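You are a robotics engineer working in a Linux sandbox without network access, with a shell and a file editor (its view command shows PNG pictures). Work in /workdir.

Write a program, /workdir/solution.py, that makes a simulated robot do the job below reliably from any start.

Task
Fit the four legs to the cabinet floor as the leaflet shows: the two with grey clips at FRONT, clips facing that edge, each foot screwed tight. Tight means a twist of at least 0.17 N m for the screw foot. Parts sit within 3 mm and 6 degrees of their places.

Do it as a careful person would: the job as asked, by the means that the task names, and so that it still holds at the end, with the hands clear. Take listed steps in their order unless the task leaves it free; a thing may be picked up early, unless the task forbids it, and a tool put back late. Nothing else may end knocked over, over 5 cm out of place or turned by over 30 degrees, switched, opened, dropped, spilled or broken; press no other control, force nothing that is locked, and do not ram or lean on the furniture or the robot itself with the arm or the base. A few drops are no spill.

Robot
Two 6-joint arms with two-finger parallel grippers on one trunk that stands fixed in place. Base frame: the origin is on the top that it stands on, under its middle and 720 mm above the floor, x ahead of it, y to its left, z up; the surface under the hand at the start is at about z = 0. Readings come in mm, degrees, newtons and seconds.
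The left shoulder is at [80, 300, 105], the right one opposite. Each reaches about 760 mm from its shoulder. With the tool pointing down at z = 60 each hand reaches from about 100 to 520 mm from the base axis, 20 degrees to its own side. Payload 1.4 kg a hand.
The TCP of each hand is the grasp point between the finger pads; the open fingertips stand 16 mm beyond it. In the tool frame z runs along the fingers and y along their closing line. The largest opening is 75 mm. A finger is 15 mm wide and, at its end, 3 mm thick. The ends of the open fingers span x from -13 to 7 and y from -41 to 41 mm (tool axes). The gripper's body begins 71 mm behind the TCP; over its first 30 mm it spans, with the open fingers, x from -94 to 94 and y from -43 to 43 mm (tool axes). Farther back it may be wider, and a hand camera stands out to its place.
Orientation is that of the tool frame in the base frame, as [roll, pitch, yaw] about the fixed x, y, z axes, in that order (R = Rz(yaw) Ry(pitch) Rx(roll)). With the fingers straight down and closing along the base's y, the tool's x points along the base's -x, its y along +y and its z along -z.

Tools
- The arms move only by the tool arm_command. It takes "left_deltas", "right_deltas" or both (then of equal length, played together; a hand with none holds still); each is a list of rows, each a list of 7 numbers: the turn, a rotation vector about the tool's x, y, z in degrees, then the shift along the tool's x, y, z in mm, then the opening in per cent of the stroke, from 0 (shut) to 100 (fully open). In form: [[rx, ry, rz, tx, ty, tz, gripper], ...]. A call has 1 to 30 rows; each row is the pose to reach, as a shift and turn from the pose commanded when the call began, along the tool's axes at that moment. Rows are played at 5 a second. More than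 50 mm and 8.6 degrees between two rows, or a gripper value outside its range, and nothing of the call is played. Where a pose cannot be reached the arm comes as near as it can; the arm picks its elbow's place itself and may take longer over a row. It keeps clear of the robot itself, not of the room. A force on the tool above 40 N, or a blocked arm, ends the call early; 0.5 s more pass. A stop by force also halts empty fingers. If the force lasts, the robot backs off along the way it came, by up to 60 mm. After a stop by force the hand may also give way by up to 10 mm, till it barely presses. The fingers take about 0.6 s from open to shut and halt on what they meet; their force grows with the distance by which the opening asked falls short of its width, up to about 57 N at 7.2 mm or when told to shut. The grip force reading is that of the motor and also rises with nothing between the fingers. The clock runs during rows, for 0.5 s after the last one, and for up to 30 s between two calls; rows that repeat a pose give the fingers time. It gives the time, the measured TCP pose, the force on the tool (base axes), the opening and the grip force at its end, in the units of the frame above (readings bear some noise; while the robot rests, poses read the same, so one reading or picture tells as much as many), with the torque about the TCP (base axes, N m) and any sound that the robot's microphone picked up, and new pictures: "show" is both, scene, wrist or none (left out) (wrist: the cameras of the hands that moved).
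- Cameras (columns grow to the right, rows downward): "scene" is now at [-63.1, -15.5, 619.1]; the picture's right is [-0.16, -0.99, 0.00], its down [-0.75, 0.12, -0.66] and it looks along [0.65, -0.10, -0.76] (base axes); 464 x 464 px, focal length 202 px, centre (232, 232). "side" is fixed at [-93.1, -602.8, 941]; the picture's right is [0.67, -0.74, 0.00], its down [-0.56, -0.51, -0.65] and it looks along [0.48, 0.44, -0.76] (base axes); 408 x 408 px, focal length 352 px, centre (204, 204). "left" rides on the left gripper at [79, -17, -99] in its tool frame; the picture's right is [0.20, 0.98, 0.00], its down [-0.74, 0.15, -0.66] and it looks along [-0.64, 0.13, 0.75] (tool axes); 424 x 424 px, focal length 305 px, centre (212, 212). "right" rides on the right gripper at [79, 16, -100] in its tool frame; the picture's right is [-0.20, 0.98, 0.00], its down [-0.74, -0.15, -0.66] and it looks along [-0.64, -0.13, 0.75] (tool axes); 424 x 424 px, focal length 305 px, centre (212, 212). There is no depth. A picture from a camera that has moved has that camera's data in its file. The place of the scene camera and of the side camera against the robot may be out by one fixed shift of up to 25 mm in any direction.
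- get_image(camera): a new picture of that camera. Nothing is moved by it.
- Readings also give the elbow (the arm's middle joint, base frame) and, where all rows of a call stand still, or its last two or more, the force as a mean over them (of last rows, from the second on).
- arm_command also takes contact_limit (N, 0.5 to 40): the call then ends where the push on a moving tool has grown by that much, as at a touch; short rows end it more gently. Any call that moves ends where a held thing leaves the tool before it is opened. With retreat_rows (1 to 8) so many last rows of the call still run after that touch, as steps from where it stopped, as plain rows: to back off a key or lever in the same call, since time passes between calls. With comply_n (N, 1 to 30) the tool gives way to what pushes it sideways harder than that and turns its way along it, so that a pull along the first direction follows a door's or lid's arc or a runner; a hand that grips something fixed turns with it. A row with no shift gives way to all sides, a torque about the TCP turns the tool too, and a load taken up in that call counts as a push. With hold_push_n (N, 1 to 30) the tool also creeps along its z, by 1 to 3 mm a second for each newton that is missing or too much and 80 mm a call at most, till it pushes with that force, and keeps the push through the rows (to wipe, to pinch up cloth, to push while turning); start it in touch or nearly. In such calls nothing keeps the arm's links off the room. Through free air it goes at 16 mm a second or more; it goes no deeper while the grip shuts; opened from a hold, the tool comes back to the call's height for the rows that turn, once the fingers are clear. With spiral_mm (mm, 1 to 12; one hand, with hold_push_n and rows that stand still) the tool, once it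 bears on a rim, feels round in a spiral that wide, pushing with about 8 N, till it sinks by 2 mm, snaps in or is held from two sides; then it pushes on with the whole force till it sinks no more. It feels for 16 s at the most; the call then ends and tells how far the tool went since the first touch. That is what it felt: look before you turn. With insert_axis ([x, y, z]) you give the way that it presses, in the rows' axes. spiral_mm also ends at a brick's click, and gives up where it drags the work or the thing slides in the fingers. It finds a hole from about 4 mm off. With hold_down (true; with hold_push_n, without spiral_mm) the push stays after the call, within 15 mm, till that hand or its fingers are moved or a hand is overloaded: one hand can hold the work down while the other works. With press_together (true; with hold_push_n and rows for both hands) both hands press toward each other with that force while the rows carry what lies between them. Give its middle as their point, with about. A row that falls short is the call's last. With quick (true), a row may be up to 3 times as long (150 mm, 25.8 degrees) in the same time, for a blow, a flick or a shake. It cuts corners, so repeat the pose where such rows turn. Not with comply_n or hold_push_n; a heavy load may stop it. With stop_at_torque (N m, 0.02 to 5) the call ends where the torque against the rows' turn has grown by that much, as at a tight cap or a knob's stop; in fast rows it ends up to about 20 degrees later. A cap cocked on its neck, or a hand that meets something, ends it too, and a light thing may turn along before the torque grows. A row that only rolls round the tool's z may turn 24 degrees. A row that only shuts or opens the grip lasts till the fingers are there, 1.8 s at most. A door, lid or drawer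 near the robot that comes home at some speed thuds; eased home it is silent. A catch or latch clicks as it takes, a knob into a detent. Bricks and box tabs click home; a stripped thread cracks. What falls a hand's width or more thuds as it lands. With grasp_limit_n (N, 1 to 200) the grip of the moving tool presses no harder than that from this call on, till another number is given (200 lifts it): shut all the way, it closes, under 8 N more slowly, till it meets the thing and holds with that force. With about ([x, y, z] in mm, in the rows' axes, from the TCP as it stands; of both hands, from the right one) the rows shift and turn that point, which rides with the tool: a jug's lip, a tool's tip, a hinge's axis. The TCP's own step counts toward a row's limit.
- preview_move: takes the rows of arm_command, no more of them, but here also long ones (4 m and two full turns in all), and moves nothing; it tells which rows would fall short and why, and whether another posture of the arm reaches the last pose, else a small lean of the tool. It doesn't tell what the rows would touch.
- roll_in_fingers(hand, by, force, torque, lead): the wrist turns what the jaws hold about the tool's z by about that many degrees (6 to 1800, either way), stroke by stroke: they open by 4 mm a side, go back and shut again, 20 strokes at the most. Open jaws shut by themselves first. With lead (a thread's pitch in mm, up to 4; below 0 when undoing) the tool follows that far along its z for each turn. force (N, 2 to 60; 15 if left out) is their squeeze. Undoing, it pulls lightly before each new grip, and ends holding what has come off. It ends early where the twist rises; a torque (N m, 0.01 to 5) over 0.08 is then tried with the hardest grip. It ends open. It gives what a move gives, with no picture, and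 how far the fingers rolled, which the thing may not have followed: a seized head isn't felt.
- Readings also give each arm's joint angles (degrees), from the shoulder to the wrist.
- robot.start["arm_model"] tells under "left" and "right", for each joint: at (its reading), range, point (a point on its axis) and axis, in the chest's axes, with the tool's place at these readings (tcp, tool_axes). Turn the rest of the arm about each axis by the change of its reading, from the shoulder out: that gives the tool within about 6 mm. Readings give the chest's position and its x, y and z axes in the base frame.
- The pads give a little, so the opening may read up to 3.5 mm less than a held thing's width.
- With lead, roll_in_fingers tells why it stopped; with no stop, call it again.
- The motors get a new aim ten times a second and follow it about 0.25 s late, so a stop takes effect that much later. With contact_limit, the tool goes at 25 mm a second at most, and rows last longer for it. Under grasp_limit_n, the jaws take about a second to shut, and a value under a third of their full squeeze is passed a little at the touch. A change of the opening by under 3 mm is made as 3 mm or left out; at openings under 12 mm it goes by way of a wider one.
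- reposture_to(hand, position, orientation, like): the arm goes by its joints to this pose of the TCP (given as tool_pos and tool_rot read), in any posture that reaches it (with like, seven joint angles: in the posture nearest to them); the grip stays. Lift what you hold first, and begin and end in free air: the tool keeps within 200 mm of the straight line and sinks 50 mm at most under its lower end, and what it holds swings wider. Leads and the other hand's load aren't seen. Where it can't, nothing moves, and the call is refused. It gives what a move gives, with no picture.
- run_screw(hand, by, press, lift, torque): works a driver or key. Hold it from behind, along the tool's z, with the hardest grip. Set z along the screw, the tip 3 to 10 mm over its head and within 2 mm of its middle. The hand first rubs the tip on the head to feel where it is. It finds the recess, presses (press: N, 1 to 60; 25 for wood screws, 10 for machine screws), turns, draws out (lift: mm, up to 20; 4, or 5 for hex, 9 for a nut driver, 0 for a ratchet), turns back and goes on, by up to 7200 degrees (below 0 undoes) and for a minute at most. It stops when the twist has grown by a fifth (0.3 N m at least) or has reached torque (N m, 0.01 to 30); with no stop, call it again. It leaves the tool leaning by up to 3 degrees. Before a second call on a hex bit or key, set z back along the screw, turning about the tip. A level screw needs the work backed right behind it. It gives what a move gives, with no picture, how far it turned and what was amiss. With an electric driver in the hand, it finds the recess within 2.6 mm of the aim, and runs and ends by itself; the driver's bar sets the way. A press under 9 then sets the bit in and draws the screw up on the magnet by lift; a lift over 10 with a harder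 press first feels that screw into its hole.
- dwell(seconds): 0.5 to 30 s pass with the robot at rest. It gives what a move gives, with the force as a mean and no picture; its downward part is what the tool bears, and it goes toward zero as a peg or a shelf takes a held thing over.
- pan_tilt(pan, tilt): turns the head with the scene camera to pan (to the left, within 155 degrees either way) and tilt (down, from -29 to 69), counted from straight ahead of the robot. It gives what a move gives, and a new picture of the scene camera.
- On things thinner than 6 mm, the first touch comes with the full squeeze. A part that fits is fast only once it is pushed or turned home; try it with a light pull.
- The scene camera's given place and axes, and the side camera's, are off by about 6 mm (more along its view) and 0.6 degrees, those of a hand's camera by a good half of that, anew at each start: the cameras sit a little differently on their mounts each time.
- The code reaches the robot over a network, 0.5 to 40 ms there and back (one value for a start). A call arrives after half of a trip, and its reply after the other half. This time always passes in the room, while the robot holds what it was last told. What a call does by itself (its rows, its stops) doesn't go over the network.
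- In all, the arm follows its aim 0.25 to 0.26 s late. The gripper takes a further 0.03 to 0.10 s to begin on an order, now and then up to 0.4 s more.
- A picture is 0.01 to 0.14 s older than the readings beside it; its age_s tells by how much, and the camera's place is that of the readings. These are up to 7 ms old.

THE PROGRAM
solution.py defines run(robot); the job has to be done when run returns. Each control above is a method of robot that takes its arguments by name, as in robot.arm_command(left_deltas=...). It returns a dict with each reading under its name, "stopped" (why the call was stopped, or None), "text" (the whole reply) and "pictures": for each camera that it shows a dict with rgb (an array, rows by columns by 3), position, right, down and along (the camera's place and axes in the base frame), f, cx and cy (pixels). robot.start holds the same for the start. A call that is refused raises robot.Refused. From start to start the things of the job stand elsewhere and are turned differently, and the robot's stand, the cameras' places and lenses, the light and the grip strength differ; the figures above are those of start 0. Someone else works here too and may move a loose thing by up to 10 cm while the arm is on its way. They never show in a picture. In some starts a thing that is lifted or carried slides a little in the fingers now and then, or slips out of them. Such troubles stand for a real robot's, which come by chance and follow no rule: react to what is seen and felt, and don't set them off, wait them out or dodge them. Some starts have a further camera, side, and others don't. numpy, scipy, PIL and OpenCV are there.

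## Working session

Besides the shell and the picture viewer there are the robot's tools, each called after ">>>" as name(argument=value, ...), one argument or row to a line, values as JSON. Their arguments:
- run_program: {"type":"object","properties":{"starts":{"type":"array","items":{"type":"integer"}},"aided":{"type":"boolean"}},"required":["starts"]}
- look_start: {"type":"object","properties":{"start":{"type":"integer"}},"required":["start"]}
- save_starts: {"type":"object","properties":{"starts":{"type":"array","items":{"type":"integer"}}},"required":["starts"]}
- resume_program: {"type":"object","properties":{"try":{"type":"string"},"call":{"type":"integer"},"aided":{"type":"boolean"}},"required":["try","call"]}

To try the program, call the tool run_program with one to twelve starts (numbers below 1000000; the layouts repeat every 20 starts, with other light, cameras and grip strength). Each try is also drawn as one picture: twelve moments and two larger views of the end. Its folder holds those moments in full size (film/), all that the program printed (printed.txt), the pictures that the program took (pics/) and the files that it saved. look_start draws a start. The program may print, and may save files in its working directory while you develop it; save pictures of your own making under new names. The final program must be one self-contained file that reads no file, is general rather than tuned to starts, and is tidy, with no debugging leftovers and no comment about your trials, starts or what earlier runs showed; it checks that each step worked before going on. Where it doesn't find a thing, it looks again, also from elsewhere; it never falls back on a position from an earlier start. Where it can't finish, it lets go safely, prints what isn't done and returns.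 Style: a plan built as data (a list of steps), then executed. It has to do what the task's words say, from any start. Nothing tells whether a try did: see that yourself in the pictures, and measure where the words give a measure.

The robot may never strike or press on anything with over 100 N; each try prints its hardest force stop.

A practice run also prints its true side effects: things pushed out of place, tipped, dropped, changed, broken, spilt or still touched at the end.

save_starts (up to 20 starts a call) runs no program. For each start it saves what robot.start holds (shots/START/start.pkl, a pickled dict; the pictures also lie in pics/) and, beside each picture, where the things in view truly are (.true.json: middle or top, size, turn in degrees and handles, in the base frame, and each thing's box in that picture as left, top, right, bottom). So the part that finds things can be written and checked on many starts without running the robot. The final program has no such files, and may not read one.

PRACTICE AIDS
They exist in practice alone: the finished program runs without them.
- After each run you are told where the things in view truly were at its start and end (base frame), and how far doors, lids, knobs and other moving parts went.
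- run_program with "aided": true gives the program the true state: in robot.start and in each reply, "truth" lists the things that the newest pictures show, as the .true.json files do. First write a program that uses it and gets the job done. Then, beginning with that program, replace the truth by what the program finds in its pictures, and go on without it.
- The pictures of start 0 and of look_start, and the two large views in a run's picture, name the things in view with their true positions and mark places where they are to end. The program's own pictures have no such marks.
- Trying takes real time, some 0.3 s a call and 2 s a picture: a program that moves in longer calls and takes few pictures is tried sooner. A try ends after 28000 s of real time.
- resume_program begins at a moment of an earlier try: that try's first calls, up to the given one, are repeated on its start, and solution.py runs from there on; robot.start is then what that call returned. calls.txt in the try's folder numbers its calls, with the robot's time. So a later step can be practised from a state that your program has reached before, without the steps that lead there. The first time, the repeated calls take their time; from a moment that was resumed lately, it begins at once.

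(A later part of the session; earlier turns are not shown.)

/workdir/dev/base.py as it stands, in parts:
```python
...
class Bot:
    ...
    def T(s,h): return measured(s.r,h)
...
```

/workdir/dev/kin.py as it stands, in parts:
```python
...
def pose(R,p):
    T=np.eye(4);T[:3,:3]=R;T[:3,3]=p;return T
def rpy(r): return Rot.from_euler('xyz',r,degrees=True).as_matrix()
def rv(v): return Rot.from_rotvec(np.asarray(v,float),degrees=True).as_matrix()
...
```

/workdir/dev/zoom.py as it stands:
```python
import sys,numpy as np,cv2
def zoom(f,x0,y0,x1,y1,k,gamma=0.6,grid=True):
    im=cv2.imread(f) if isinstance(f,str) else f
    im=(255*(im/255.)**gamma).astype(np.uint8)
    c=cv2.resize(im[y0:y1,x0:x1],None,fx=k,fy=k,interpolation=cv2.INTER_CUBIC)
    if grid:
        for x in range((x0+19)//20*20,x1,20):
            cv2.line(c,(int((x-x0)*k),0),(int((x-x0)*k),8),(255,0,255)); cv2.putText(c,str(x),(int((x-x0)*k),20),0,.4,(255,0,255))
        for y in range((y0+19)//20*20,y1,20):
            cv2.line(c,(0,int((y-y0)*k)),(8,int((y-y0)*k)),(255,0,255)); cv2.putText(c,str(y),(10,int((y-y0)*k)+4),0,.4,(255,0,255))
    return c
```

>>> run_program(
  starts=[0,1,3,10],
  aided=true,
)

```text
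start 0: the program ran to its end; ended at 79 s after 36 calls; force stops 0; side effects: none; picture: runs/003_start0/film.png
truly, at the start (base frame, mm): plinth clip leg middle [345.0, 108.0, 57.0], turned -90.0 degrees; plinth clip leg middle [265.0, -257.0, 57.0], turned -90.0 degrees; plain leg middle [425.0, 108.0, 57.0], turned -90.0 degrees; plain leg middle [385.0, -257.0, 57.0], turned -90.0 degrees; screw foot middle [420.0, 186.0, 33.0], turned -90.0 degrees; screw foot middle [400.0, -330.0, 33.0], turned -90.0 degrees; screw foot middle [389.0, 255.0, 33.0], turned -90.0 degrees; screw foot middle [260.0, -330.0, 33.0], turned -90.0 degrees; leg leaflet middle [589.0, -454.0, 133.0], turned -87.0 degrees; cabinet floor panel middle [325.0, -75.0, 32.0], turned -90.0 degrees; leg kit board middle [325.0, -40.0, 13.0], turned -90.0 degrees; vice jaw middle [414.0, 640.0, 93.0], slid to -2.0 (shut -2.0, open 55.0); worktop end piece middle [720.0, 450.0, 194.0], turned 0.0 degrees; vice handle middle [293.0, 640.0, 57.0], turned to 0.0 degrees (shut 0.0, open 4900.0); orange t-shirt middle [77.0, -597.0, 44.0], its own corners (two of the hem, then the upper outer ends) [[-17.0, -605.0, 3.0], [87.0, -579.0, 2.0], [-4.0, -726.0, 12.0], [8.0, -538.0, 1.0]], the middle of its top edge [187.0, -629.0, 5.0], 12% lying open
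truly, at the end (base frame, mm): plinth clip leg middle [345.0, 108.0, 57.0], turned -90.0 degrees; plinth clip leg middle [265.0, -257.0, 57.0], turned -90.0 degrees; plain leg middle [425.0, 108.0, 57.0], turned -90.0 degrees; plain leg middle [385.0, -257.0, 57.0], turned -90.0 degrees; screw foot middle [420.0, 186.0, 33.0], turned -90.0 degrees; screw foot middle [400.0, -330.0, 33.0], turned -90.0 degrees; screw foot middle [389.0, 255.0, 33.0], turned -90.0 degrees; screw foot middle [260.0, -330.0, 33.0], turned -90.0 degrees; cabinet floor panel middle [325.0, -75.0, 32.0], turned -90.0 degrees; leg leaflet middle [589.0, -454.0, 133.0], turned -87.0 degrees; vice handle middle [293.0, 640.0, 57.0], turned to 0.0 degrees (shut 0.0, open 4900.0); leg kit board middle [325.0, -40.0, 13.0], turned -90.0 degrees; vice jaw middle [414.0, 640.0, 93.0], slid to -2.0 (shut -2.0, open 55.0); orange t-shirt middle [77.0, -597.0, 44.0], its own corners (two of the hem, then the upper outer ends) [[-17.0, -605.0, 3.0], [87.0, -579.0, 2.0], [-4.0, -726.0, 12.0], [8.0, -538.0, 1.0]], the middle of its top edge [187.0, -629.0, 5.0], 12% lying open; worktop end piece middle [720.0, 450.0, 194.0], turned 0.0 degrees
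truly, parts that move: vice jaw slides from -2 (shut) to 55 (open) mm: -2 at the start, -2 to -2 on the way, -2 at the end; vice handle turns from 0 (shut) to 4900 (open) degrees: 0 at the start, 0 to 0 on the way, 0 at the end

start 1: the program ran to its end; ended at 77 s after 36 calls; force stops 0; side effects: none; picture: runs/003_start1/film.png
truly, at the start (base frame, mm): plinth clip leg middle [345.0, 58.0, 57.0], turned -90.0 degrees; plinth clip leg middle [265.0, -307.0, 57.0], turned -90.0 degrees; plain leg middle [425.0, 58.0, 57.0], turned -90.0 degrees; plain leg middle [385.0, -307.0, 57.0], turned -90.0 degrees; screw foot middle [420.0, 136.0, 33.0], turned -90.0 degrees; screw foot middle [400.0, -380.0, 33.0], turned -90.0 degrees; screw foot middle [389.0, 205.0, 33.0], turned -90.0 degrees; screw foot middle [260.0, -380.0, 33.0], turned -90.0 degrees; cabinet floor panel middle [325.0, -125.0, 32.0], turned -90.0 degrees; leg kit board middle [325.0, -90.0, 13.0], turned -90.0 degrees; leg leaflet middle [574.0, -504.0, 133.0], turned -90.0 degrees; vice jaw middle [414.0, 590.0, 93.0], slid to -2.0 (shut -2.0, open 55.0); vice handle middle [293.0, 590.0, 57.0], turned to 0.0 degrees (shut 0.0, open 4900.0); worktop end piece middle [720.0, 400.0, 194.0], turned 0.0 degrees
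truly, at the end (base frame, mm): plinth clip leg middle [345.0, 58.0, 57.0], turned -90.0 degrees; plinth clip leg middle [265.0, -307.0, 57.0], turned -90.0 degrees; plain leg middle [425.0, 58.0, 57.0], turned -90.0 degrees; plain leg middle [385.0, -307.0, 57.0], turned -90.0 degrees; screw foot middle [420.0, 136.0, 33.0], turned -90.0 degrees; screw foot middle [400.0, -380.0, 33.0], turned -90.0 degrees; screw foot middle [389.0, 205.0, 33.0], turned -90.0 degrees; screw foot middle [260.0, -380.0, 33.0], turned -90.0 degrees; cabinet floor panel middle [325.0, -125.0, 32.0], turned -90.0 degrees; vice handle middle [293.0, 590.0, 57.0], turned to 0.0 degrees (shut 0.0, open 4900.0); leg kit board middle [325.0, -90.0, 13.0], turned -90.0 degrees; vice jaw middle [414.0, 590.0, 93.0], slid to -2.0 (shut -2.0, open 55.0); leg leaflet middle [574.0, -504.0, 133.0], turned -90.0 degrees; orange t-shirt middle [77.0, -647.0, 44.0], its own corners (two of the hem, then the upper outer ends) [[-17.0, -655.0, 3.0], [87.0, -629.0, 2.0], [-4.0, -776.0, 12.0], [8.0, -588.0, 1.0]], the middle of its top edge [187.0, -679.0, 5.0], 12% lying open; worktop end piece middle [720.0, 400.0, 194.0], turned 0.0 degrees
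truly, parts that move: vice jaw slides from -2 (shut) to 55 (open) mm: -2 at the start, -2 to -2 on the way, -2 at the end; vice handle turns from 0 (shut) to 4900 (open) degrees: 0 at the start, 0 to 0 on the way, 0 at the end

start 3: the program ran to its end; ended at 78 s after 36 calls; force stops 0; side effects: none; picture: runs/003_start3/film.png
truly, at the start (base frame, mm): plinth clip leg middle [345.0, 108.0, 57.0], turned -90.0 degrees; plinth clip leg middle [265.0, -257.0, 57.0], turned -90.0 degrees; plain leg middle [425.0, 108.0, 57.0], turned -90.0 degrees; plain leg middle [385.0, -257.0, 57.0], turned -90.0 degrees; screw foot middle [420.0, 186.0, 33.0], turned -90.0 degrees; screw foot middle [400.0, -330.0, 33.0], turned -90.0 degrees; screw foot middle [389.0, 255.0, 33.0], turned -90.0 degrees; screw foot middle [260.0, -330.0, 33.0], turned -90.0 degrees; leg leaflet middle [599.0, -436.0, 133.0], turned -93.0 degrees; cabinet floor panel middle [325.0, -75.0, 32.0], turned -90.0 degrees; leg kit board middle [325.0, -40.0, 13.0], turned -90.0 degrees; vice jaw middle [414.0, 640.0, 93.0], slid to -2.0 (shut -2.0, open 55.0); worktop end piece middle [720.0, 450.0, 194.0], turned 0.0 degrees; orange t-shirt middle [77.0, -597.0, 44.0], its own corners (two of the hem, then the upper outer ends) [[-17.0, -605.0, 3.0], [87.0, -579.0, 2.0], [-4.0, -726.0, 12.0], [8.0, -538.0, 1.0]], the middle of its top edge [187.0, -629.0, 5.0], 12% lying open
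truly, at the end (base frame, mm): plinth clip leg middle [345.0, 108.0, 57.0], turned -90.0 degrees; plinth clip leg middle [265.0, -257.0, 57.0], turned -90.0 degrees; plain leg middle [425.0, 108.0, 57.0], turned -90.0 degrees; plain leg middle [385.0, -257.0, 57.0], turned -90.0 degrees; screw foot middle [420.0, 186.0, 33.0], turned -90.0 degrees; screw foot middle [400.0, -330.0, 33.0], turned -90.0 degrees; screw foot middle [389.0, 255.0, 33.0], turned -90.0 degrees; screw foot middle [260.0, -330.0, 33.0], turned -90.0 degrees; cabinet floor panel middle [325.0, -75.0, 32.0], turned -90.0 degrees; leg leaflet middle [599.0, -436.0, 133.0], turned -93.0 degrees; leg kit board middle [325.0, -40.0, 13.0], turned -90.0 degrees; vice jaw middle [414.0, 640.0, 93.0], slid to -2.0 (shut -2.0, open 55.0); orange t-shirt middle [77.0, -597.0, 44.0], its own corners (two of the hem, then the upper outer ends) [[-17.0, -605.0, 3.0], [87.0, -579.0, 2.0], [-4.0, -726.0, 12.0], [8.0, -538.0, 1.0]], the middle of its top edge [187.0, -629.0, 5.0], 12% lying open; worktop end piece middle [720.0, 450.0, 194.0], turned 0.0 degrees
truly, parts that move: vice jaw slides from -2 (shut) to 55 (open) mm: -2 at the start, -2 to -2 on the way, -2 at the end; vice handle turns from 0 (shut) to 4900 (open) degrees: 0 at the start, 0 to 0 on the way, 0 at the end

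start 10: the program ran to its end; ended at 74 s after 36 calls; force stops 0; side effects: none; picture: runs/003_start10/film.png
truly, at the start (base frame, mm): plinth clip leg middle [345.0, 108.0, 57.0], turned -90.0 degrees; plinth clip leg middle [265.0, -257.0, 57.0], turned -90.0 degrees; plain leg middle [425.0, 108.0, 57.0], turned -90.0 degrees; plain leg middle [385.0, -257.0, 57.0], turned -90.0 degrees; screw foot middle [420.0, 186.0, 33.0], turned -90.0 degrees; screw foot middle [400.0, -330.0, 33.0], turned -90.0 degrees; screw foot middle [389.0, 255.0, 33.0], turned -90.0 degrees; screw foot middle [260.0, -330.0, 33.0], turned -90.0 degrees; leg leaflet middle [592.0, -452.0, 133.0], turned -95.0 degrees; cabinet floor panel middle [325.0, -75.0, 32.0], turned -90.0 degrees; leg kit board middle [325.0, -40.0, 13.0], turned -90.0 degrees; vice jaw middle [414.0, 640.0, 93.0], slid to -2.0 (shut -2.0, open 55.0); worktop end piece middle [720.0, 450.0, 194.0], turned 0.0 degrees; vice handle middle [293.0, 640.0, 57.0], turned to 0.0 degrees (shut 0.0, open 4900.0); orange t-shirt middle [77.0, -597.0, 44.0], its own corners (two of the hem, then the upper outer ends) [[-17.0, -605.0, 3.0], [87.0, -579.0, 2.0], [-4.0, -726.0, 12.0], [8.0, -538.0, 1.0]], the middle of its top edge [187.0, -629.0, 5.0], 12% lying open
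truly, at the end (base frame, mm): plinth clip leg middle [345.0, 108.0, 57.0], turned -90.0 degrees; plinth clip leg middle [265.0, -257.0, 57.0], turned -90.0 degrees; plain leg middle [425.0, 108.0, 57.0], turned -90.0 degrees; plain leg middle [385.0, -257.0, 57.0], turned -90.0 degrees; screw foot middle [420.0, 186.0, 33.0], turned -90.0 degrees; screw foot middle [400.0, -330.0, 33.0], turned -90.0 degrees; screw foot middle [389.0, 255.0, 33.0], turned -90.0 degrees; screw foot middle [260.0, -330.0, 33.0], turned -90.0 degrees; cabinet floor panel middle [325.0, -75.0, 32.0], turned -90.0 degrees; leg leaflet middle [592.0, -452.0, 133.0], turned -95.0 degrees; vice handle middle [293.0, 640.0, 57.0], turned to 0.0 degrees (shut 0.0, open 4900.0); vice jaw middle [414.0, 640.0, 93.0], slid to -2.0 (shut -2.0, open 55.0); leg kit board middle [325.0, -40.0, 13.0], turned -90.0 degrees; orange t-shirt middle [77.0, -597.0, 44.0], its own corners (two of the hem, then the upper outer ends) [[-17.0, -605.0, 3.0], [87.0, -579.0, 2.0], [-4.0, -726.0, 12.0], [8.0, -538.0, 1.0]], the middle of its top edge [187.0, -629.0, 5.0], 12% lying open; worktop end piece middle [720.0, 450.0, 194.0], turned 0.0 degrees
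truly, parts that move: vice jaw slides from -2 (shut) to 55 (open) mm: -2 at the start, -2 to -2 on the way, -2 at the end; vice handle turns from 0 (shut) to 4900 (open) degrees: 0 at the start, 0 to 0 on the way, 0 at the end
```

```bash
cd /workdir; grep -v None runs/003_start*/log.txt | head; python3 - <<'E'
import pickle,sys,numpy as np,cv2
sys.path.insert(0,'dev')
from zoom import *
from kin import *
rows=[]
for h in('right','left'):
    rec=pickle.load(open('runs/003_start1/rec.pkl','rb'))
    L=[r for r in rec[1:] if h in r['pictures']]
    print([r[h+'_width'] for r in L[13:16]])
    rows.append(np.hstack([zoom(L[i]['pictures'][h]['rgb'][:,:,::-1].copy(),0,0,424,424,1.5,.7) for i in(13,14,15)]))
    for r in L[:3]:
        p=r['pictures'][h]; T=pose(rpy(r[h+'_tool_rot']),r[h+'_tool_pos'])
        C=pose(np.array([p['right'],p['down'],p['along']]).T,p['position'])
        print(h,(np.linalg.inv(T)@C)[:3].round(3).tolist())
cv2.imwrite('pics/m.png',np.vstack(rows))
for s in(0,1,3,10):
    rec=pickle.load(open(f'runs/003_start{s}/rec.pkl','rb'))
    for h in('right','left'):
        print(s,h,np.std([r[h+'_ft_force'] for r in rec if h in r['pictures']],0).round(1),np.std([r[h+'_moment'] for r in rec if h in r['pictures']],0).round(3))
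E
```

```text
[75.1, 33.3, 52.5]
right [[-0.202, -0.738, -0.644, 78.367], [0.979, -0.153, -0.132, 16.469], [-0.001, -0.658, 0.753, -99.512]]
right [[-0.203, -0.739, -0.642, 78.833], [0.979, -0.152, -0.135, 15.667], [0.002, -0.657, 0.754, -99.67]]
right [[-0.203, -0.737, -0.644, 78.66], [0.979, -0.154, -0.132, 16.561], [-0.001, -0.658, 0.753, -99.52]]
[75.1, 33.9, 52.8]
left [[0.203, -0.738, -0.644, 79.31], [0.979, 0.151, 0.135, -16.506], [-0.002, -0.658, 0.753, -100.219]]
left [[0.202, -0.738, -0.644, 78.854], [0.979, 0.151, 0.134, -16.363], [-0.002, -0.657, 0.753, -99.781]]
left [[0.204, -0.738, -0.643, 79.001], [0.979, 0.153, 0.134, -16.678], [-0.001, -0.657, 0.754, -99.952]]
0 right [0.7 0.8 0.4] [0.026 0.018 0.029]
0 left [0.6 0.7 0.6] [0.019 0.017 0.024]
1 right [0.8 0.5 0.7] [0.015 0.019 0.021]
1 left [0.7 0.7 0.6] [0.018 0.024 0.023]
3 right [0.6 0.5 0.8] [0.02  0.017 0.017]
3 left [0.6 0.5 0.7] [0.014 0.019 0.023]
10 right [0.9 0.8 0.6] [0.023 0.025 0.017]
10 left [0.8 1.  0.8] [0.02  0.019 0.027]
```

View /workdir/pics/m.png

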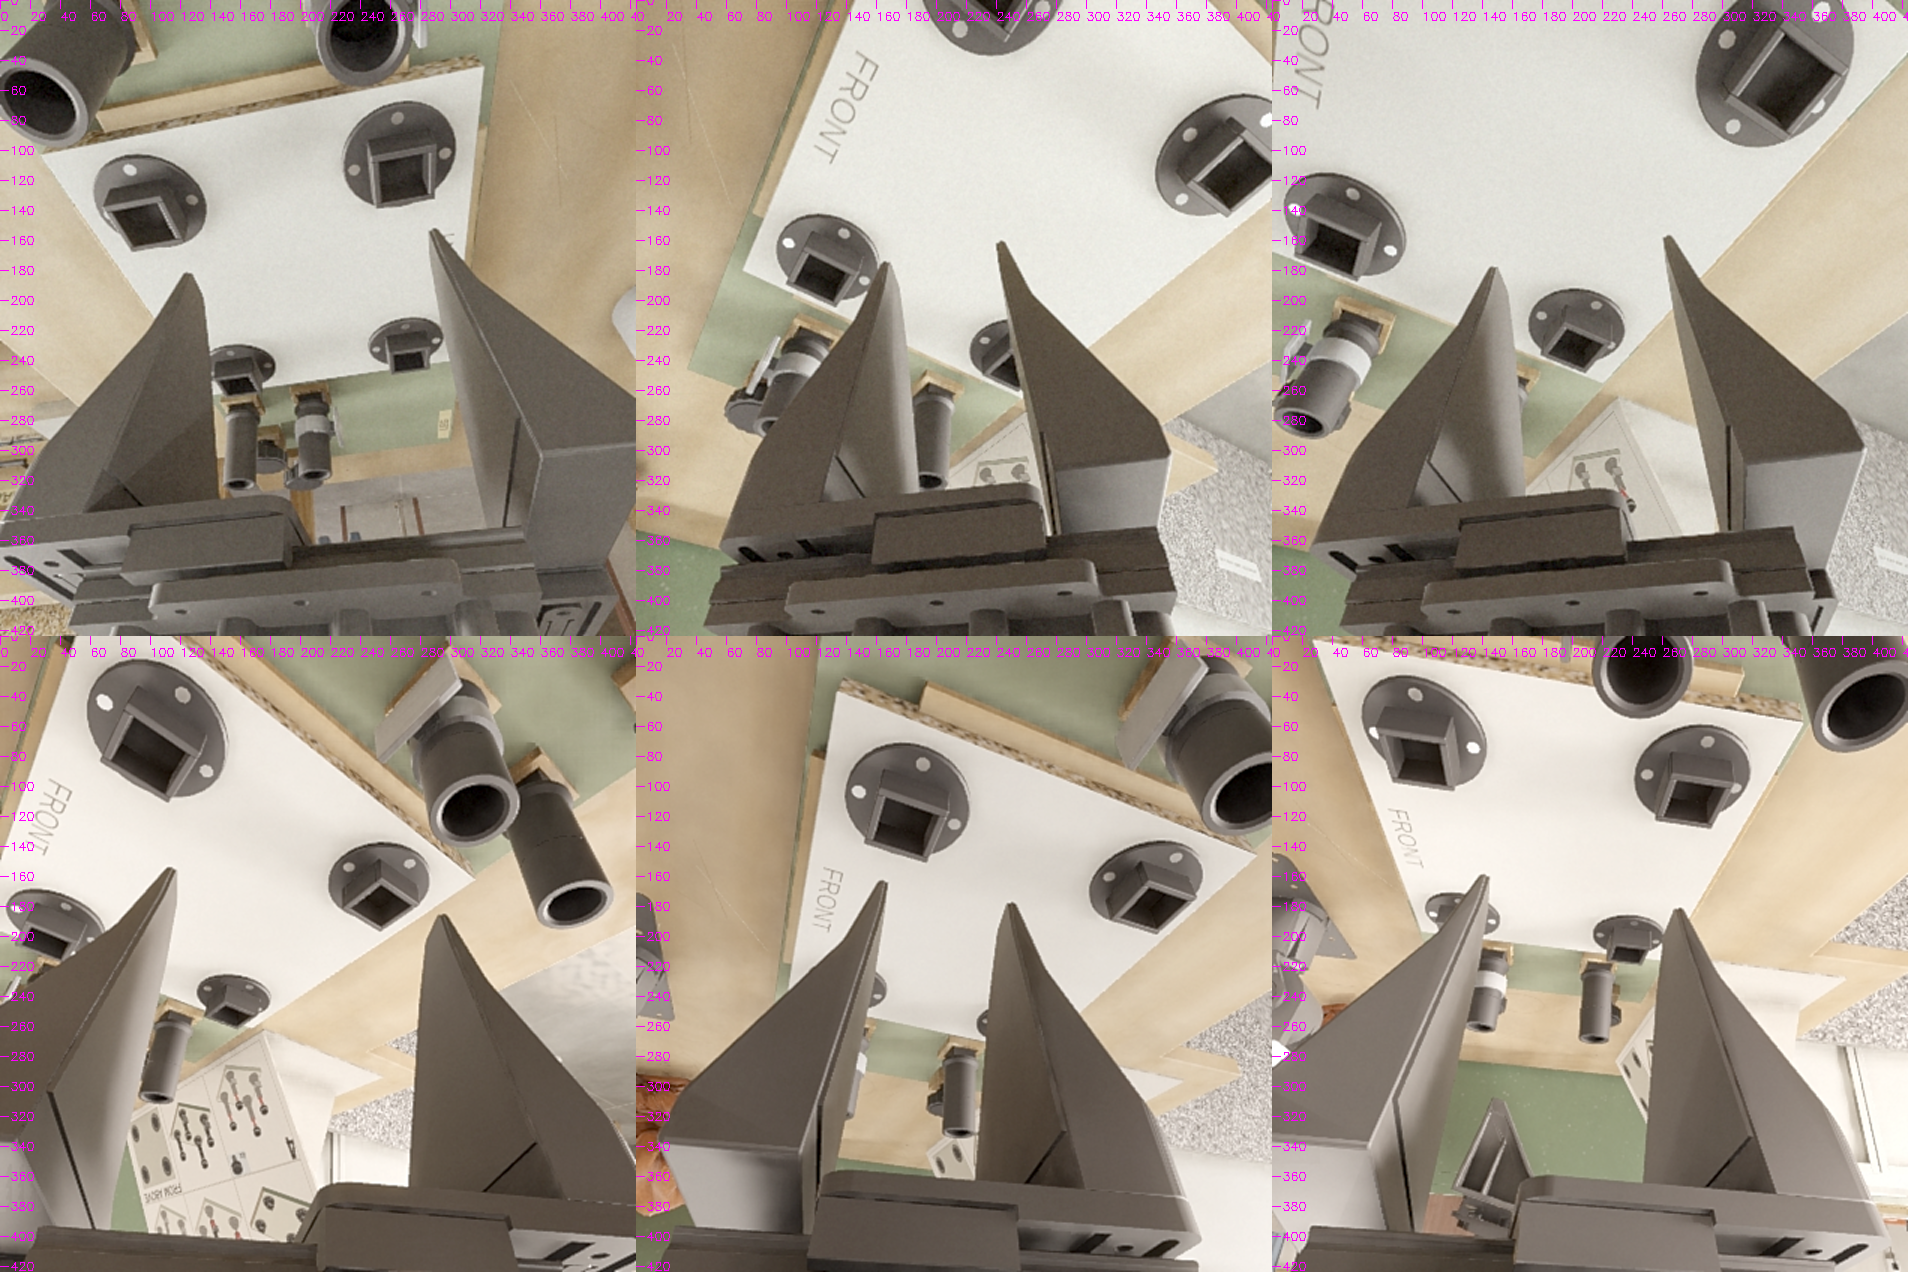

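```bash
cd /workdir; python3 - <<'E'
import pickle,sys,numpy as np,cv2
sys.path.insert(0,'dev')
from zoom import *
from kin import *
rows=[]
for s in (0,1):
  rec=pickle.load(open(f'runs/003_start{s}/rec.pkl','rb'))
  row=[]
  for h in('right','left'):
    L=[r for r in rec if h in r['pictures'] and r[h+'_width']>73]
    A=np.array([r['pictures'][h]['rgb'] for r in L],np.float32)
    row.append(zoom(np.percentile(A,70,axis=0).astype(np.uint8)[:,:,::-1].copy(),0,130,424,424,2.2,.7))
  rows.append(np.hstack(row))
cv2.imwrite('pics/m.png',np.vstack(rows))
E
```

```text
(no output)
```

View /workdir/pics/m.png

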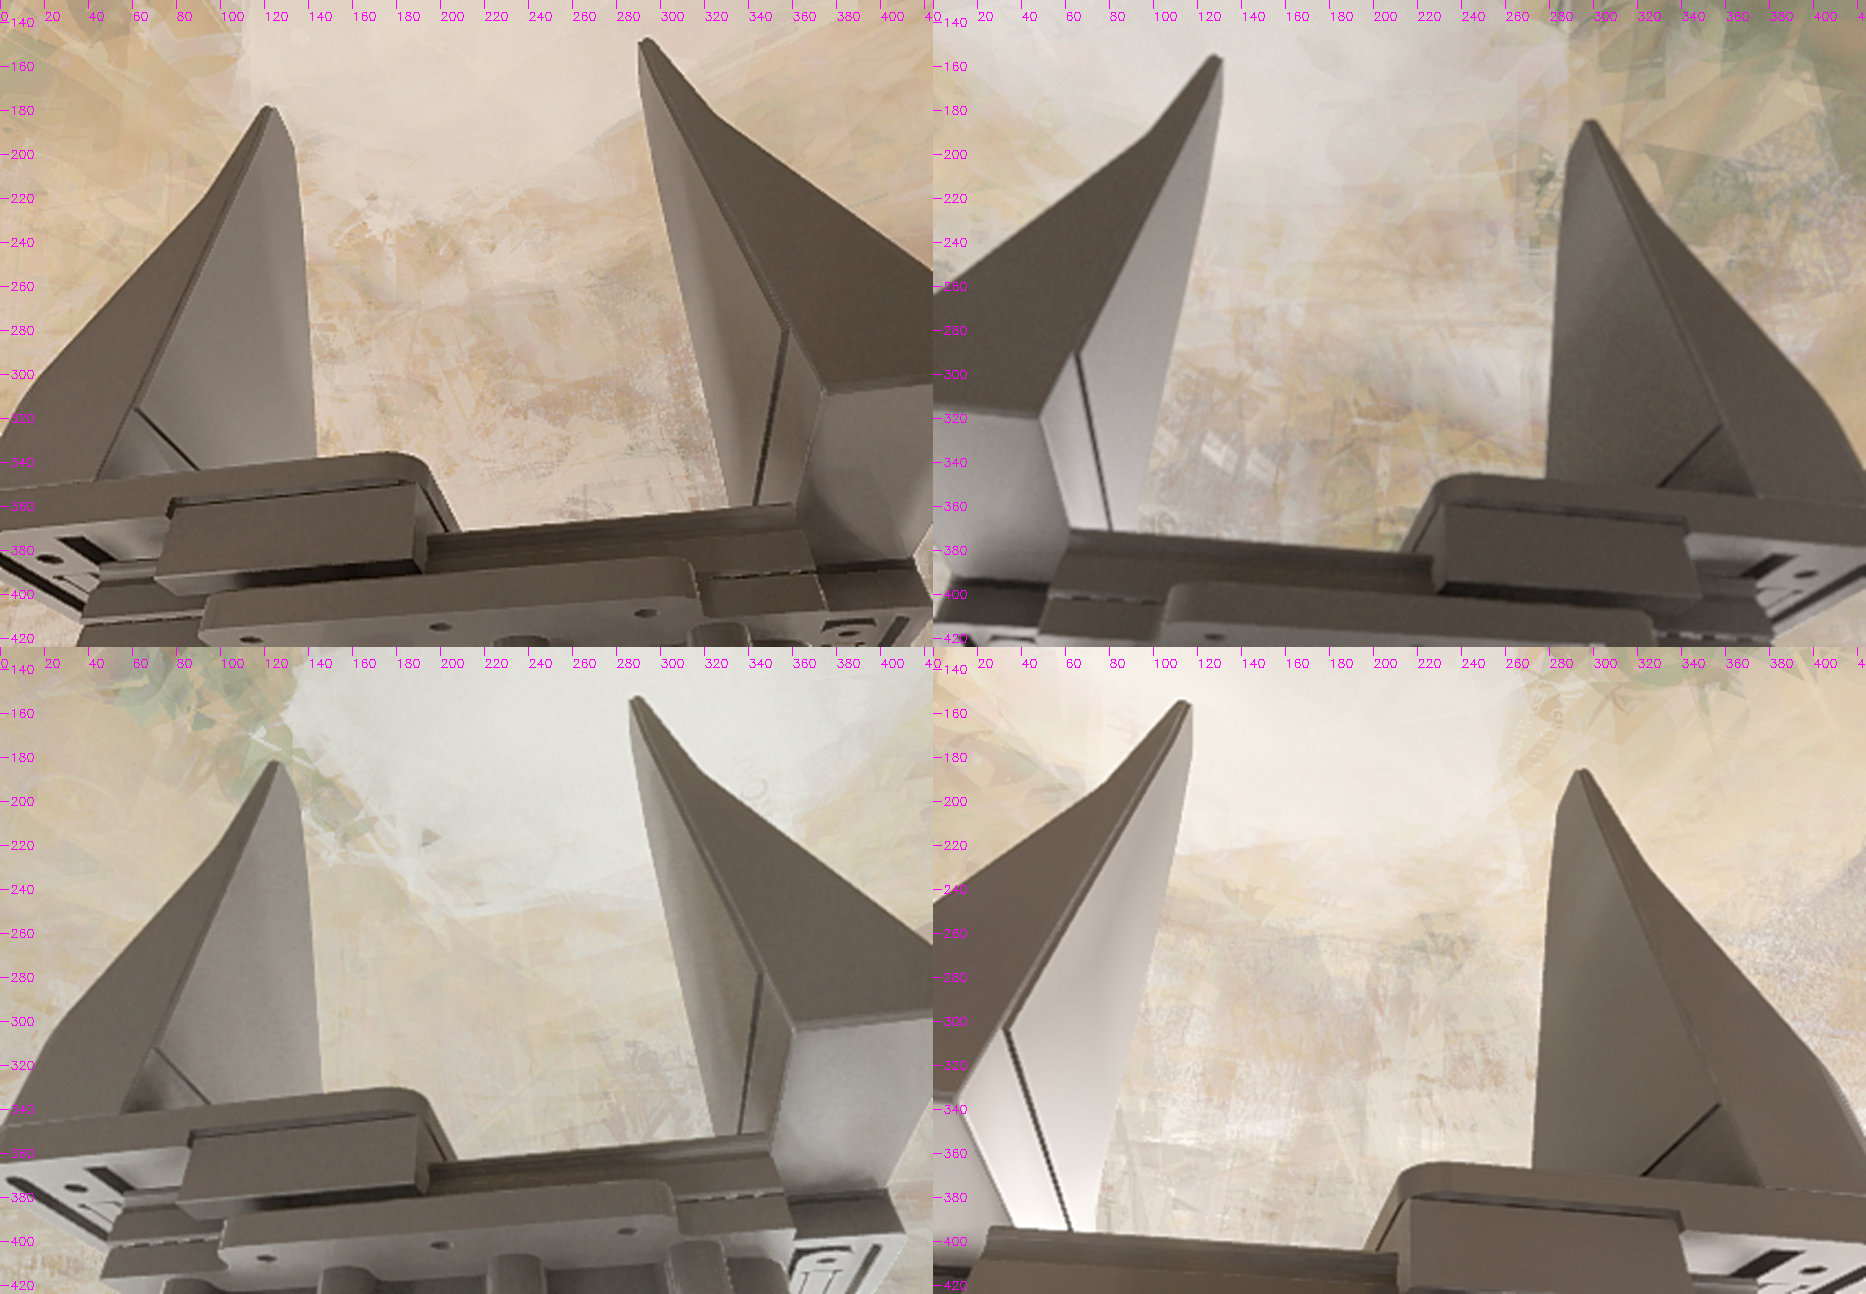

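```bash
cd /workdir; cat > dev/vis0.py <<'E'
import numpy as np,cv2,pickle,sys
sys.path.insert(0,'/workdir/dev')
from kin import *
from scipy.ndimage import map_coordinates
F,C0=304.8,211.5
def inv(T):
    R=T[:3,:3].T; return pose(R,-R@T[:3,3])
def app(T,P): return np.asarray(P,float)@T[:3,:3].T+T[:3,3]
def dlt(d): return pose(rv(d[:3]),d[3:6])
def proj(P): return C0+F*P[...,:2]/np.maximum(P[...,2:],1)
def ring(r,z,n=40,c=(0,0)):
    a=np.arange(n)*2*np.pi/n; return np.c_[c[0]+r*np.cos(a),c[1]+r*np.sin(a),np.full(n,z)]
def cyl(r,z0,z1,r1=None): return np.vstack([ring(r,z0),ring(r if r1 is None else r1,z1)])
def box(x0,x1,y0,y1,z0,z1): return np.array([[x,y,z] for x in(x0,x1) for y in(y0,y1) for z in(z0,z1)],float)
def sq(h,z0,z1): return box(-h,h,-h,h,z0,z1)
def campose(p): return pose(Rot.from_matrix(np.array([p['right'],p['down'],p['along']]).T).as_matrix(),p['position'])
def toolpose(r,h): return pose(rpy(r[h+'_tool_rot']),r[h+'_tool_pos'])
def nominal(h):
    s=1 if h=='right' else -1
    return pose(Rot.from_matrix(np.array([[-.203*s,-.738,-.6435],[.979,-.153*s,-.1335*s],[0,-.6573,.7536]])).as_matrix(),[78.85,16.45*s,-99.8])
def gray(rgb): return cv2.GaussianBlur(rgb.astype(np.float32)@np.float32([.35,.6,.05]),(0,0),.6)
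def search(g,uv,nrm,reach,pol):
    t=np.arange(-reach-1,reach+1.01,.5); tan=nrm[:,::-1]*[1,-1]
    prof=0
    for k in(-1,0,1):
        q=uv[:,None]+t[None,:,None]*nrm[:,None]+k*tan[:,None]
        prof=prof+map_coordinates(g,[q[...,1],q[...,0]],order=1,mode='nearest')/3
    d=(prof[:,2:]-prof[:,:-2]); t=t[1:-1]
    d=np.where(pol[:,None]==0,abs(d),d*pol[:,None])
    sc=d[:,1:-1]*np.exp(-.5*(t[1:-1]/(reach*.9))**2)*(d[:,1:-1]>=d[:,2:])*(d[:,1:-1]>=d[:,:-2])
    i=sc.argmax(1)+1; n=np.arange(len(uv)); a,b,c=d[n,i-1],d[n,i],d[n,i+1]
    off=t[i]+.25*(a-c)/np.minimum(a-2*b+c,-1e-6)
    return off,b*(sc.max(1)>0)
E
cat > dev/fing0.py <<'E'
from vis0 import *
# silhouettes of the right gripper as 3D polylines; y is the distance outward from the pad
M=nominal('right')
def bp(u,v,y):
    d=M[:3,:3]@[(u-212)/F,(v-212)/F,1]; return M[:3,3]+d*(y-M[1,3])/d[1]
for nm,(u,v,y) in dict(tipA=(124,180,-37.5),kneeA=(134,197,-37.5),midA=(138,228,-37.5),farA=(144,335,-37.5),nearA=(65,314,-37.5),baseA=(50,345,-37.5),tipB=(288,151,37.5),kneeB=(289,168,37.5),farB=(328,355,37.5),nearB=(352,279,37.5),baseB=(368,305,37.5)).items(): print(nm,bp(u,v,y).round(1))
def tri(a,wa,b,wb,s):
    def res(x):
        return np.r_[proj(app(inv(M),[x[0],s*(wa/2+x[1]),x[2]]))-a,proj(app(inv(M),[x[0],s*(wb/2+x[1]),x[2]]))-b]
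    r=least_squares(res,[0,0,0]); return r.x.round(1),r.fun.round(1)
print('outer knee A',tri((97,219),75,(142,211),33.3,-1))
print('outer knee2 A',tri((21,310),75,(76,303),33.3,-1))
print('outer knee B',tri((318,186),75,(264,195),33.3,1))
print('outer knee2 B',tri((383,273),52.5,(340,278),33.3,1))
print('tip A',tri((125,181),75,(166,175),33.3,-1),tri((289,152),75,(243,161),33.3,1))
E
cd dev; python3 fing0.py
```

```text
tipA [ 10.4 -37.5  11.1]
kneeA [ -0.7 -37.5  12.8]
midA [-11.2 -37.5   2.5]
farA [-38.  -37.5 -36.1]
nearA [ 13.8 -37.5 -56. ]
baseA [ 14.6 -37.5 -64.9]
tipB [-2.6 37.5 32.1]
kneeB [-12.2  37.5  31.6]
farB [-55.3  37.5 -43.8]
nearB [ 11.9  37.5 -54.4]
baseB [ 15.1  37.5 -63.5]
outer knee A (array([ 0.7, 13.6, -1.1]), array([-0.1, -0.4,  0.1,  0.4]))
outer knee2 A (array([ -1.3,  30.5, -42.3]), array([-0. , -0.1,  0. ,  0.1]))
outer knee B (array([ 1.9,  5. , -4.6]), array([ 0. ,  0.2, -0. , -0.2]))
outer knee2 B (array([ 14.9,  17.5, -56. ]), array([-0. , -0.1,  0. ,  0.1]))
tip A (array([ 2.1,  5.2, 22.5]), array([ 0.1,  0.6, -0.1, -0.6])) (array([ 3.3, -1.2, 20.7]), array([ 0.1,  0.4, -0.1, -0.4]))
```

```bash
cd /workdir/dev; cat > fing1.py <<'E'
from vis0 import *
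from zoom import zoom
# x, outward y, z
G0=np.array([[-45,0,-38],[-7,0,16],[3,0,17], [3,2,17],[0,9,-3],[-1,27,-42], [3,2,17],[2,8,-5],[14,20,-56], [0,0,-70],[20,0,-70]],float)
def segs(G,w,h):
    """(a,b,side,t0,t1)"""
    S=[]
    def P(i,s): return np.array([G[i,0],s*(w/2+G[i,1]),G[i,2]])
    for s in(-1,1):
        S.append((P(0,s),P(1,s),-s,.1,.93,14)); S.append((P(1,s),P(2,s),-s,.2,.8,4))
    S+=[(P(3,-1),P(4,-1),1,.15,.85,6),(P(4,-1),P(5,-1),1,.1,.9,12),(P(6,1),P(7,1),-1,.15,.85,6),(P(7,1),P(8,1),-1,.1,.8,12)]
    A=[];T=[]
    m=np.array([1,1 if h=='right' else -1,1])
    for a,b,sd,t0,t1,n in S:
        for t in np.linspace(t0,t1,n): A.append((a+(b-a)*t)*m); T.append((b-a)*m*sd*m[1])
    return np.array(A),np.array(T)
data=[];cams=[]
for s in(0,1,3,10):
    rec=pickle.load(open(f'../runs/003_start{s}/rec.pkl','rb'))
    for h in('right','left'):
        L=[r for r in rec if h in r['pictures']]
        op=[r for r in L if r[h+'_width']>73]
        data.append((len(cams),h,np.mean([r[h+'_width'] for r in op]),np.percentile(np.array([r['pictures'][h]['rgb'] for r in op],np.float32),60,axis=0).astype(np.uint8)))
        data+=[(len(cams),h,r[h+'_width'],r['pictures'][h]['rgb']) for r in L if r[h+'_width']<73]
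        cams.append((s,h))
grays=[gray(d[3]) for d in data]
free=[(0,0),(1,0),(1,2),(2,0),(2,2),(3,1),(4,0),(4,1),(4,2),(5,0),(5,1),(6,1),(7,0),(7,1),(7,2),(8,0),(8,1)]
def geo(x):
    G=G0.copy()
    for k,(i,j) in enumerate(free): G[i,j]+=x[k]
    G[3,[0,2]]=G[6,[0,2]]=G[2,[0,2]]
    return G
def pr(x,k):
    c,h,w,_=data[k]; Ti=inv(nominal(h)@dlt(x[len(free)+6*c:][:6])); A,T=segs(geo(x),w,h)
    uv=proj(app(Ti,A)); t=proj(app(Ti,A+T*.01))-uv; t/=np.linalg.norm(t,axis=1)[:,None]
    return uv,t[:,::-1]*[1,-1]
x=np.zeros(len(free)+6*len(cams))
for reach in(22,14,8,5,3,3):
    obs=[]
    for k in range(len(data)):
        uv,n=pr(x,k); off,st=search(grays[k],uv,n,reach,np.ones(len(uv)))
        obs.append((uv+n*off[:,None],n,(st>5)*(uv.min(1)>3)*(uv.max(1)<420)))
    def res(x):
        o=[((pr(x,k)[0]-q)*n).sum(1)*w/.3 for k,(q,n,w) in enumerate(obs)]
        return np.concatenate(o+[x[:len(free)]/10,(x[len(free):].reshape(-1,6)/[.3,.3,.3,2,2,4]).ravel()])
    r=least_squares(res,x,loss='soft_l1',f_scale=max(1,reach/3),max_nfev=12); x=r.x
    print(reach,np.median(abs(r.fun))*.3)
print(geo(x).round(2).tolist()); print(x[len(free):].reshape(-1,6).round(2))
ims=[]
for k in(0,1,9):
    im=zoom(data[k][3][:,:,::-1].copy(),0,130,424,424,1.5,.7,False); uv,n=pr(x,k)
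    for p,m in zip(uv,n):
        a=((p+.5-[0,130])*1.5).astype(int); cv2.line(im,tuple(a),tuple((a+m*6).astype(int)),(0,0,255))
    ims.append(im)
cv2.imwrite('../pics/m.png',np.hstack(ims))
E
time python3 fing1.py
```

```text
22 0.5587605581155506
14 0.0
8 0.0
5 0.0
3 0.0
3 0.0
[[-56.01, 0.0, -38.0], [-18.44, 0.0, 13.74], [-0.11, 0.0, -30.54], [-0.11, 22.78, -30.54], [-0.21, 2.73, 24.56], [-24.88, 64.29, -42.0], [-0.11, 17.34, -30.54], [22.04, -2.48, -33.3], [25.81, 4.34, -56.0], [0.0, 0.0, -70.0], [20.0, 0.0, -70.0]]
[[  6.3    5.81  -0.74 -15.66   6.15   2.64]
 [ -0.4   -1.5   -1.95   4.09  -1.88  11.31]
 [  7.13  -5.2    2.18  16.1   13.99   6.75]
 [ -2.37  -5.45  -0.3   16.9   -3.6    4.36]
 [  4.72  -0.06  -1.71   0.7   19.14 -17.83]
 [ -2.64  -6.88  -3.48  17.58  -1.66 -10.33]
 [ -0.76  10.08  -1.25 -27.29   0.6   -3.21]
 [  5.06  -1.05   1.41   1.85  12.79  -0.18]]
real	0m56.860s
user	1m1.652s
sys	0m0.292s
```

View /workdir/pics/m.png

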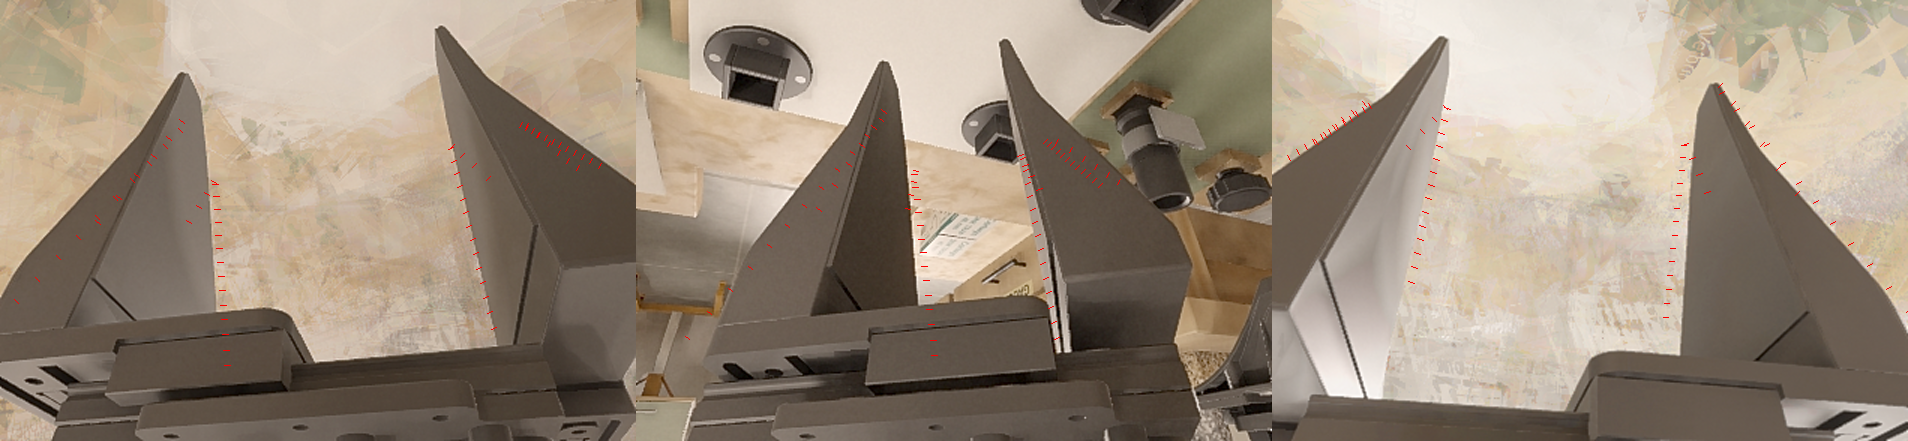

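```bash
cd /workdir/dev; sed -i 's/return uv,t\[:,::-1\]\*\[1,-1\]/return uv,t[:,::-1]*[-1,1]/' fing1.py; time python3 fing1.py
```

```text
22 0.41975334855551655
14 0.24826199641856975
8 0.1699067143720405
5 0.1482455264607401
3 0.1327628299655645
3 0.13014174165497833
[[-42.83, 0.0, -38.0], [-6.96, 0.0, 15.22], [5.68, 0.0, 15.57], [5.68, 2.89, 15.57], [6.56, 7.33, -11.7], [6.69, 20.42, -42.0], [5.68, 2.57, 15.57], [5.44, 7.18, -11.59], [5.83, 25.01, -56.0], [0.0, 0.0, -70.0], [20.0, 0.0, -70.0]]
[[-0.14  0.62  0.58  0.43  2.04  0.37]
 [ 0.1  -0.55 -0.17  0.37 -0.53 -0.18]
 [-0.16  0.52  0.68  0.94  1.06 -5.97]
 [ 0.12 -0.64 -0.3   4.3  -1.38  6.91]
 [ 0.01  0.82  0.42 -0.05  0.9  -2.71]
 [ 0.33 -0.47 -0.58  2.08 -1.16  3.77]
 [ 0.34  0.29  0.29 -2.53  0.71  0.83]
 [ 0.21 -0.93 -0.35 -0.53 -0.7   7.19]]
real	0m41.035s
user	0m44.100s
sys	0m0.292s
```

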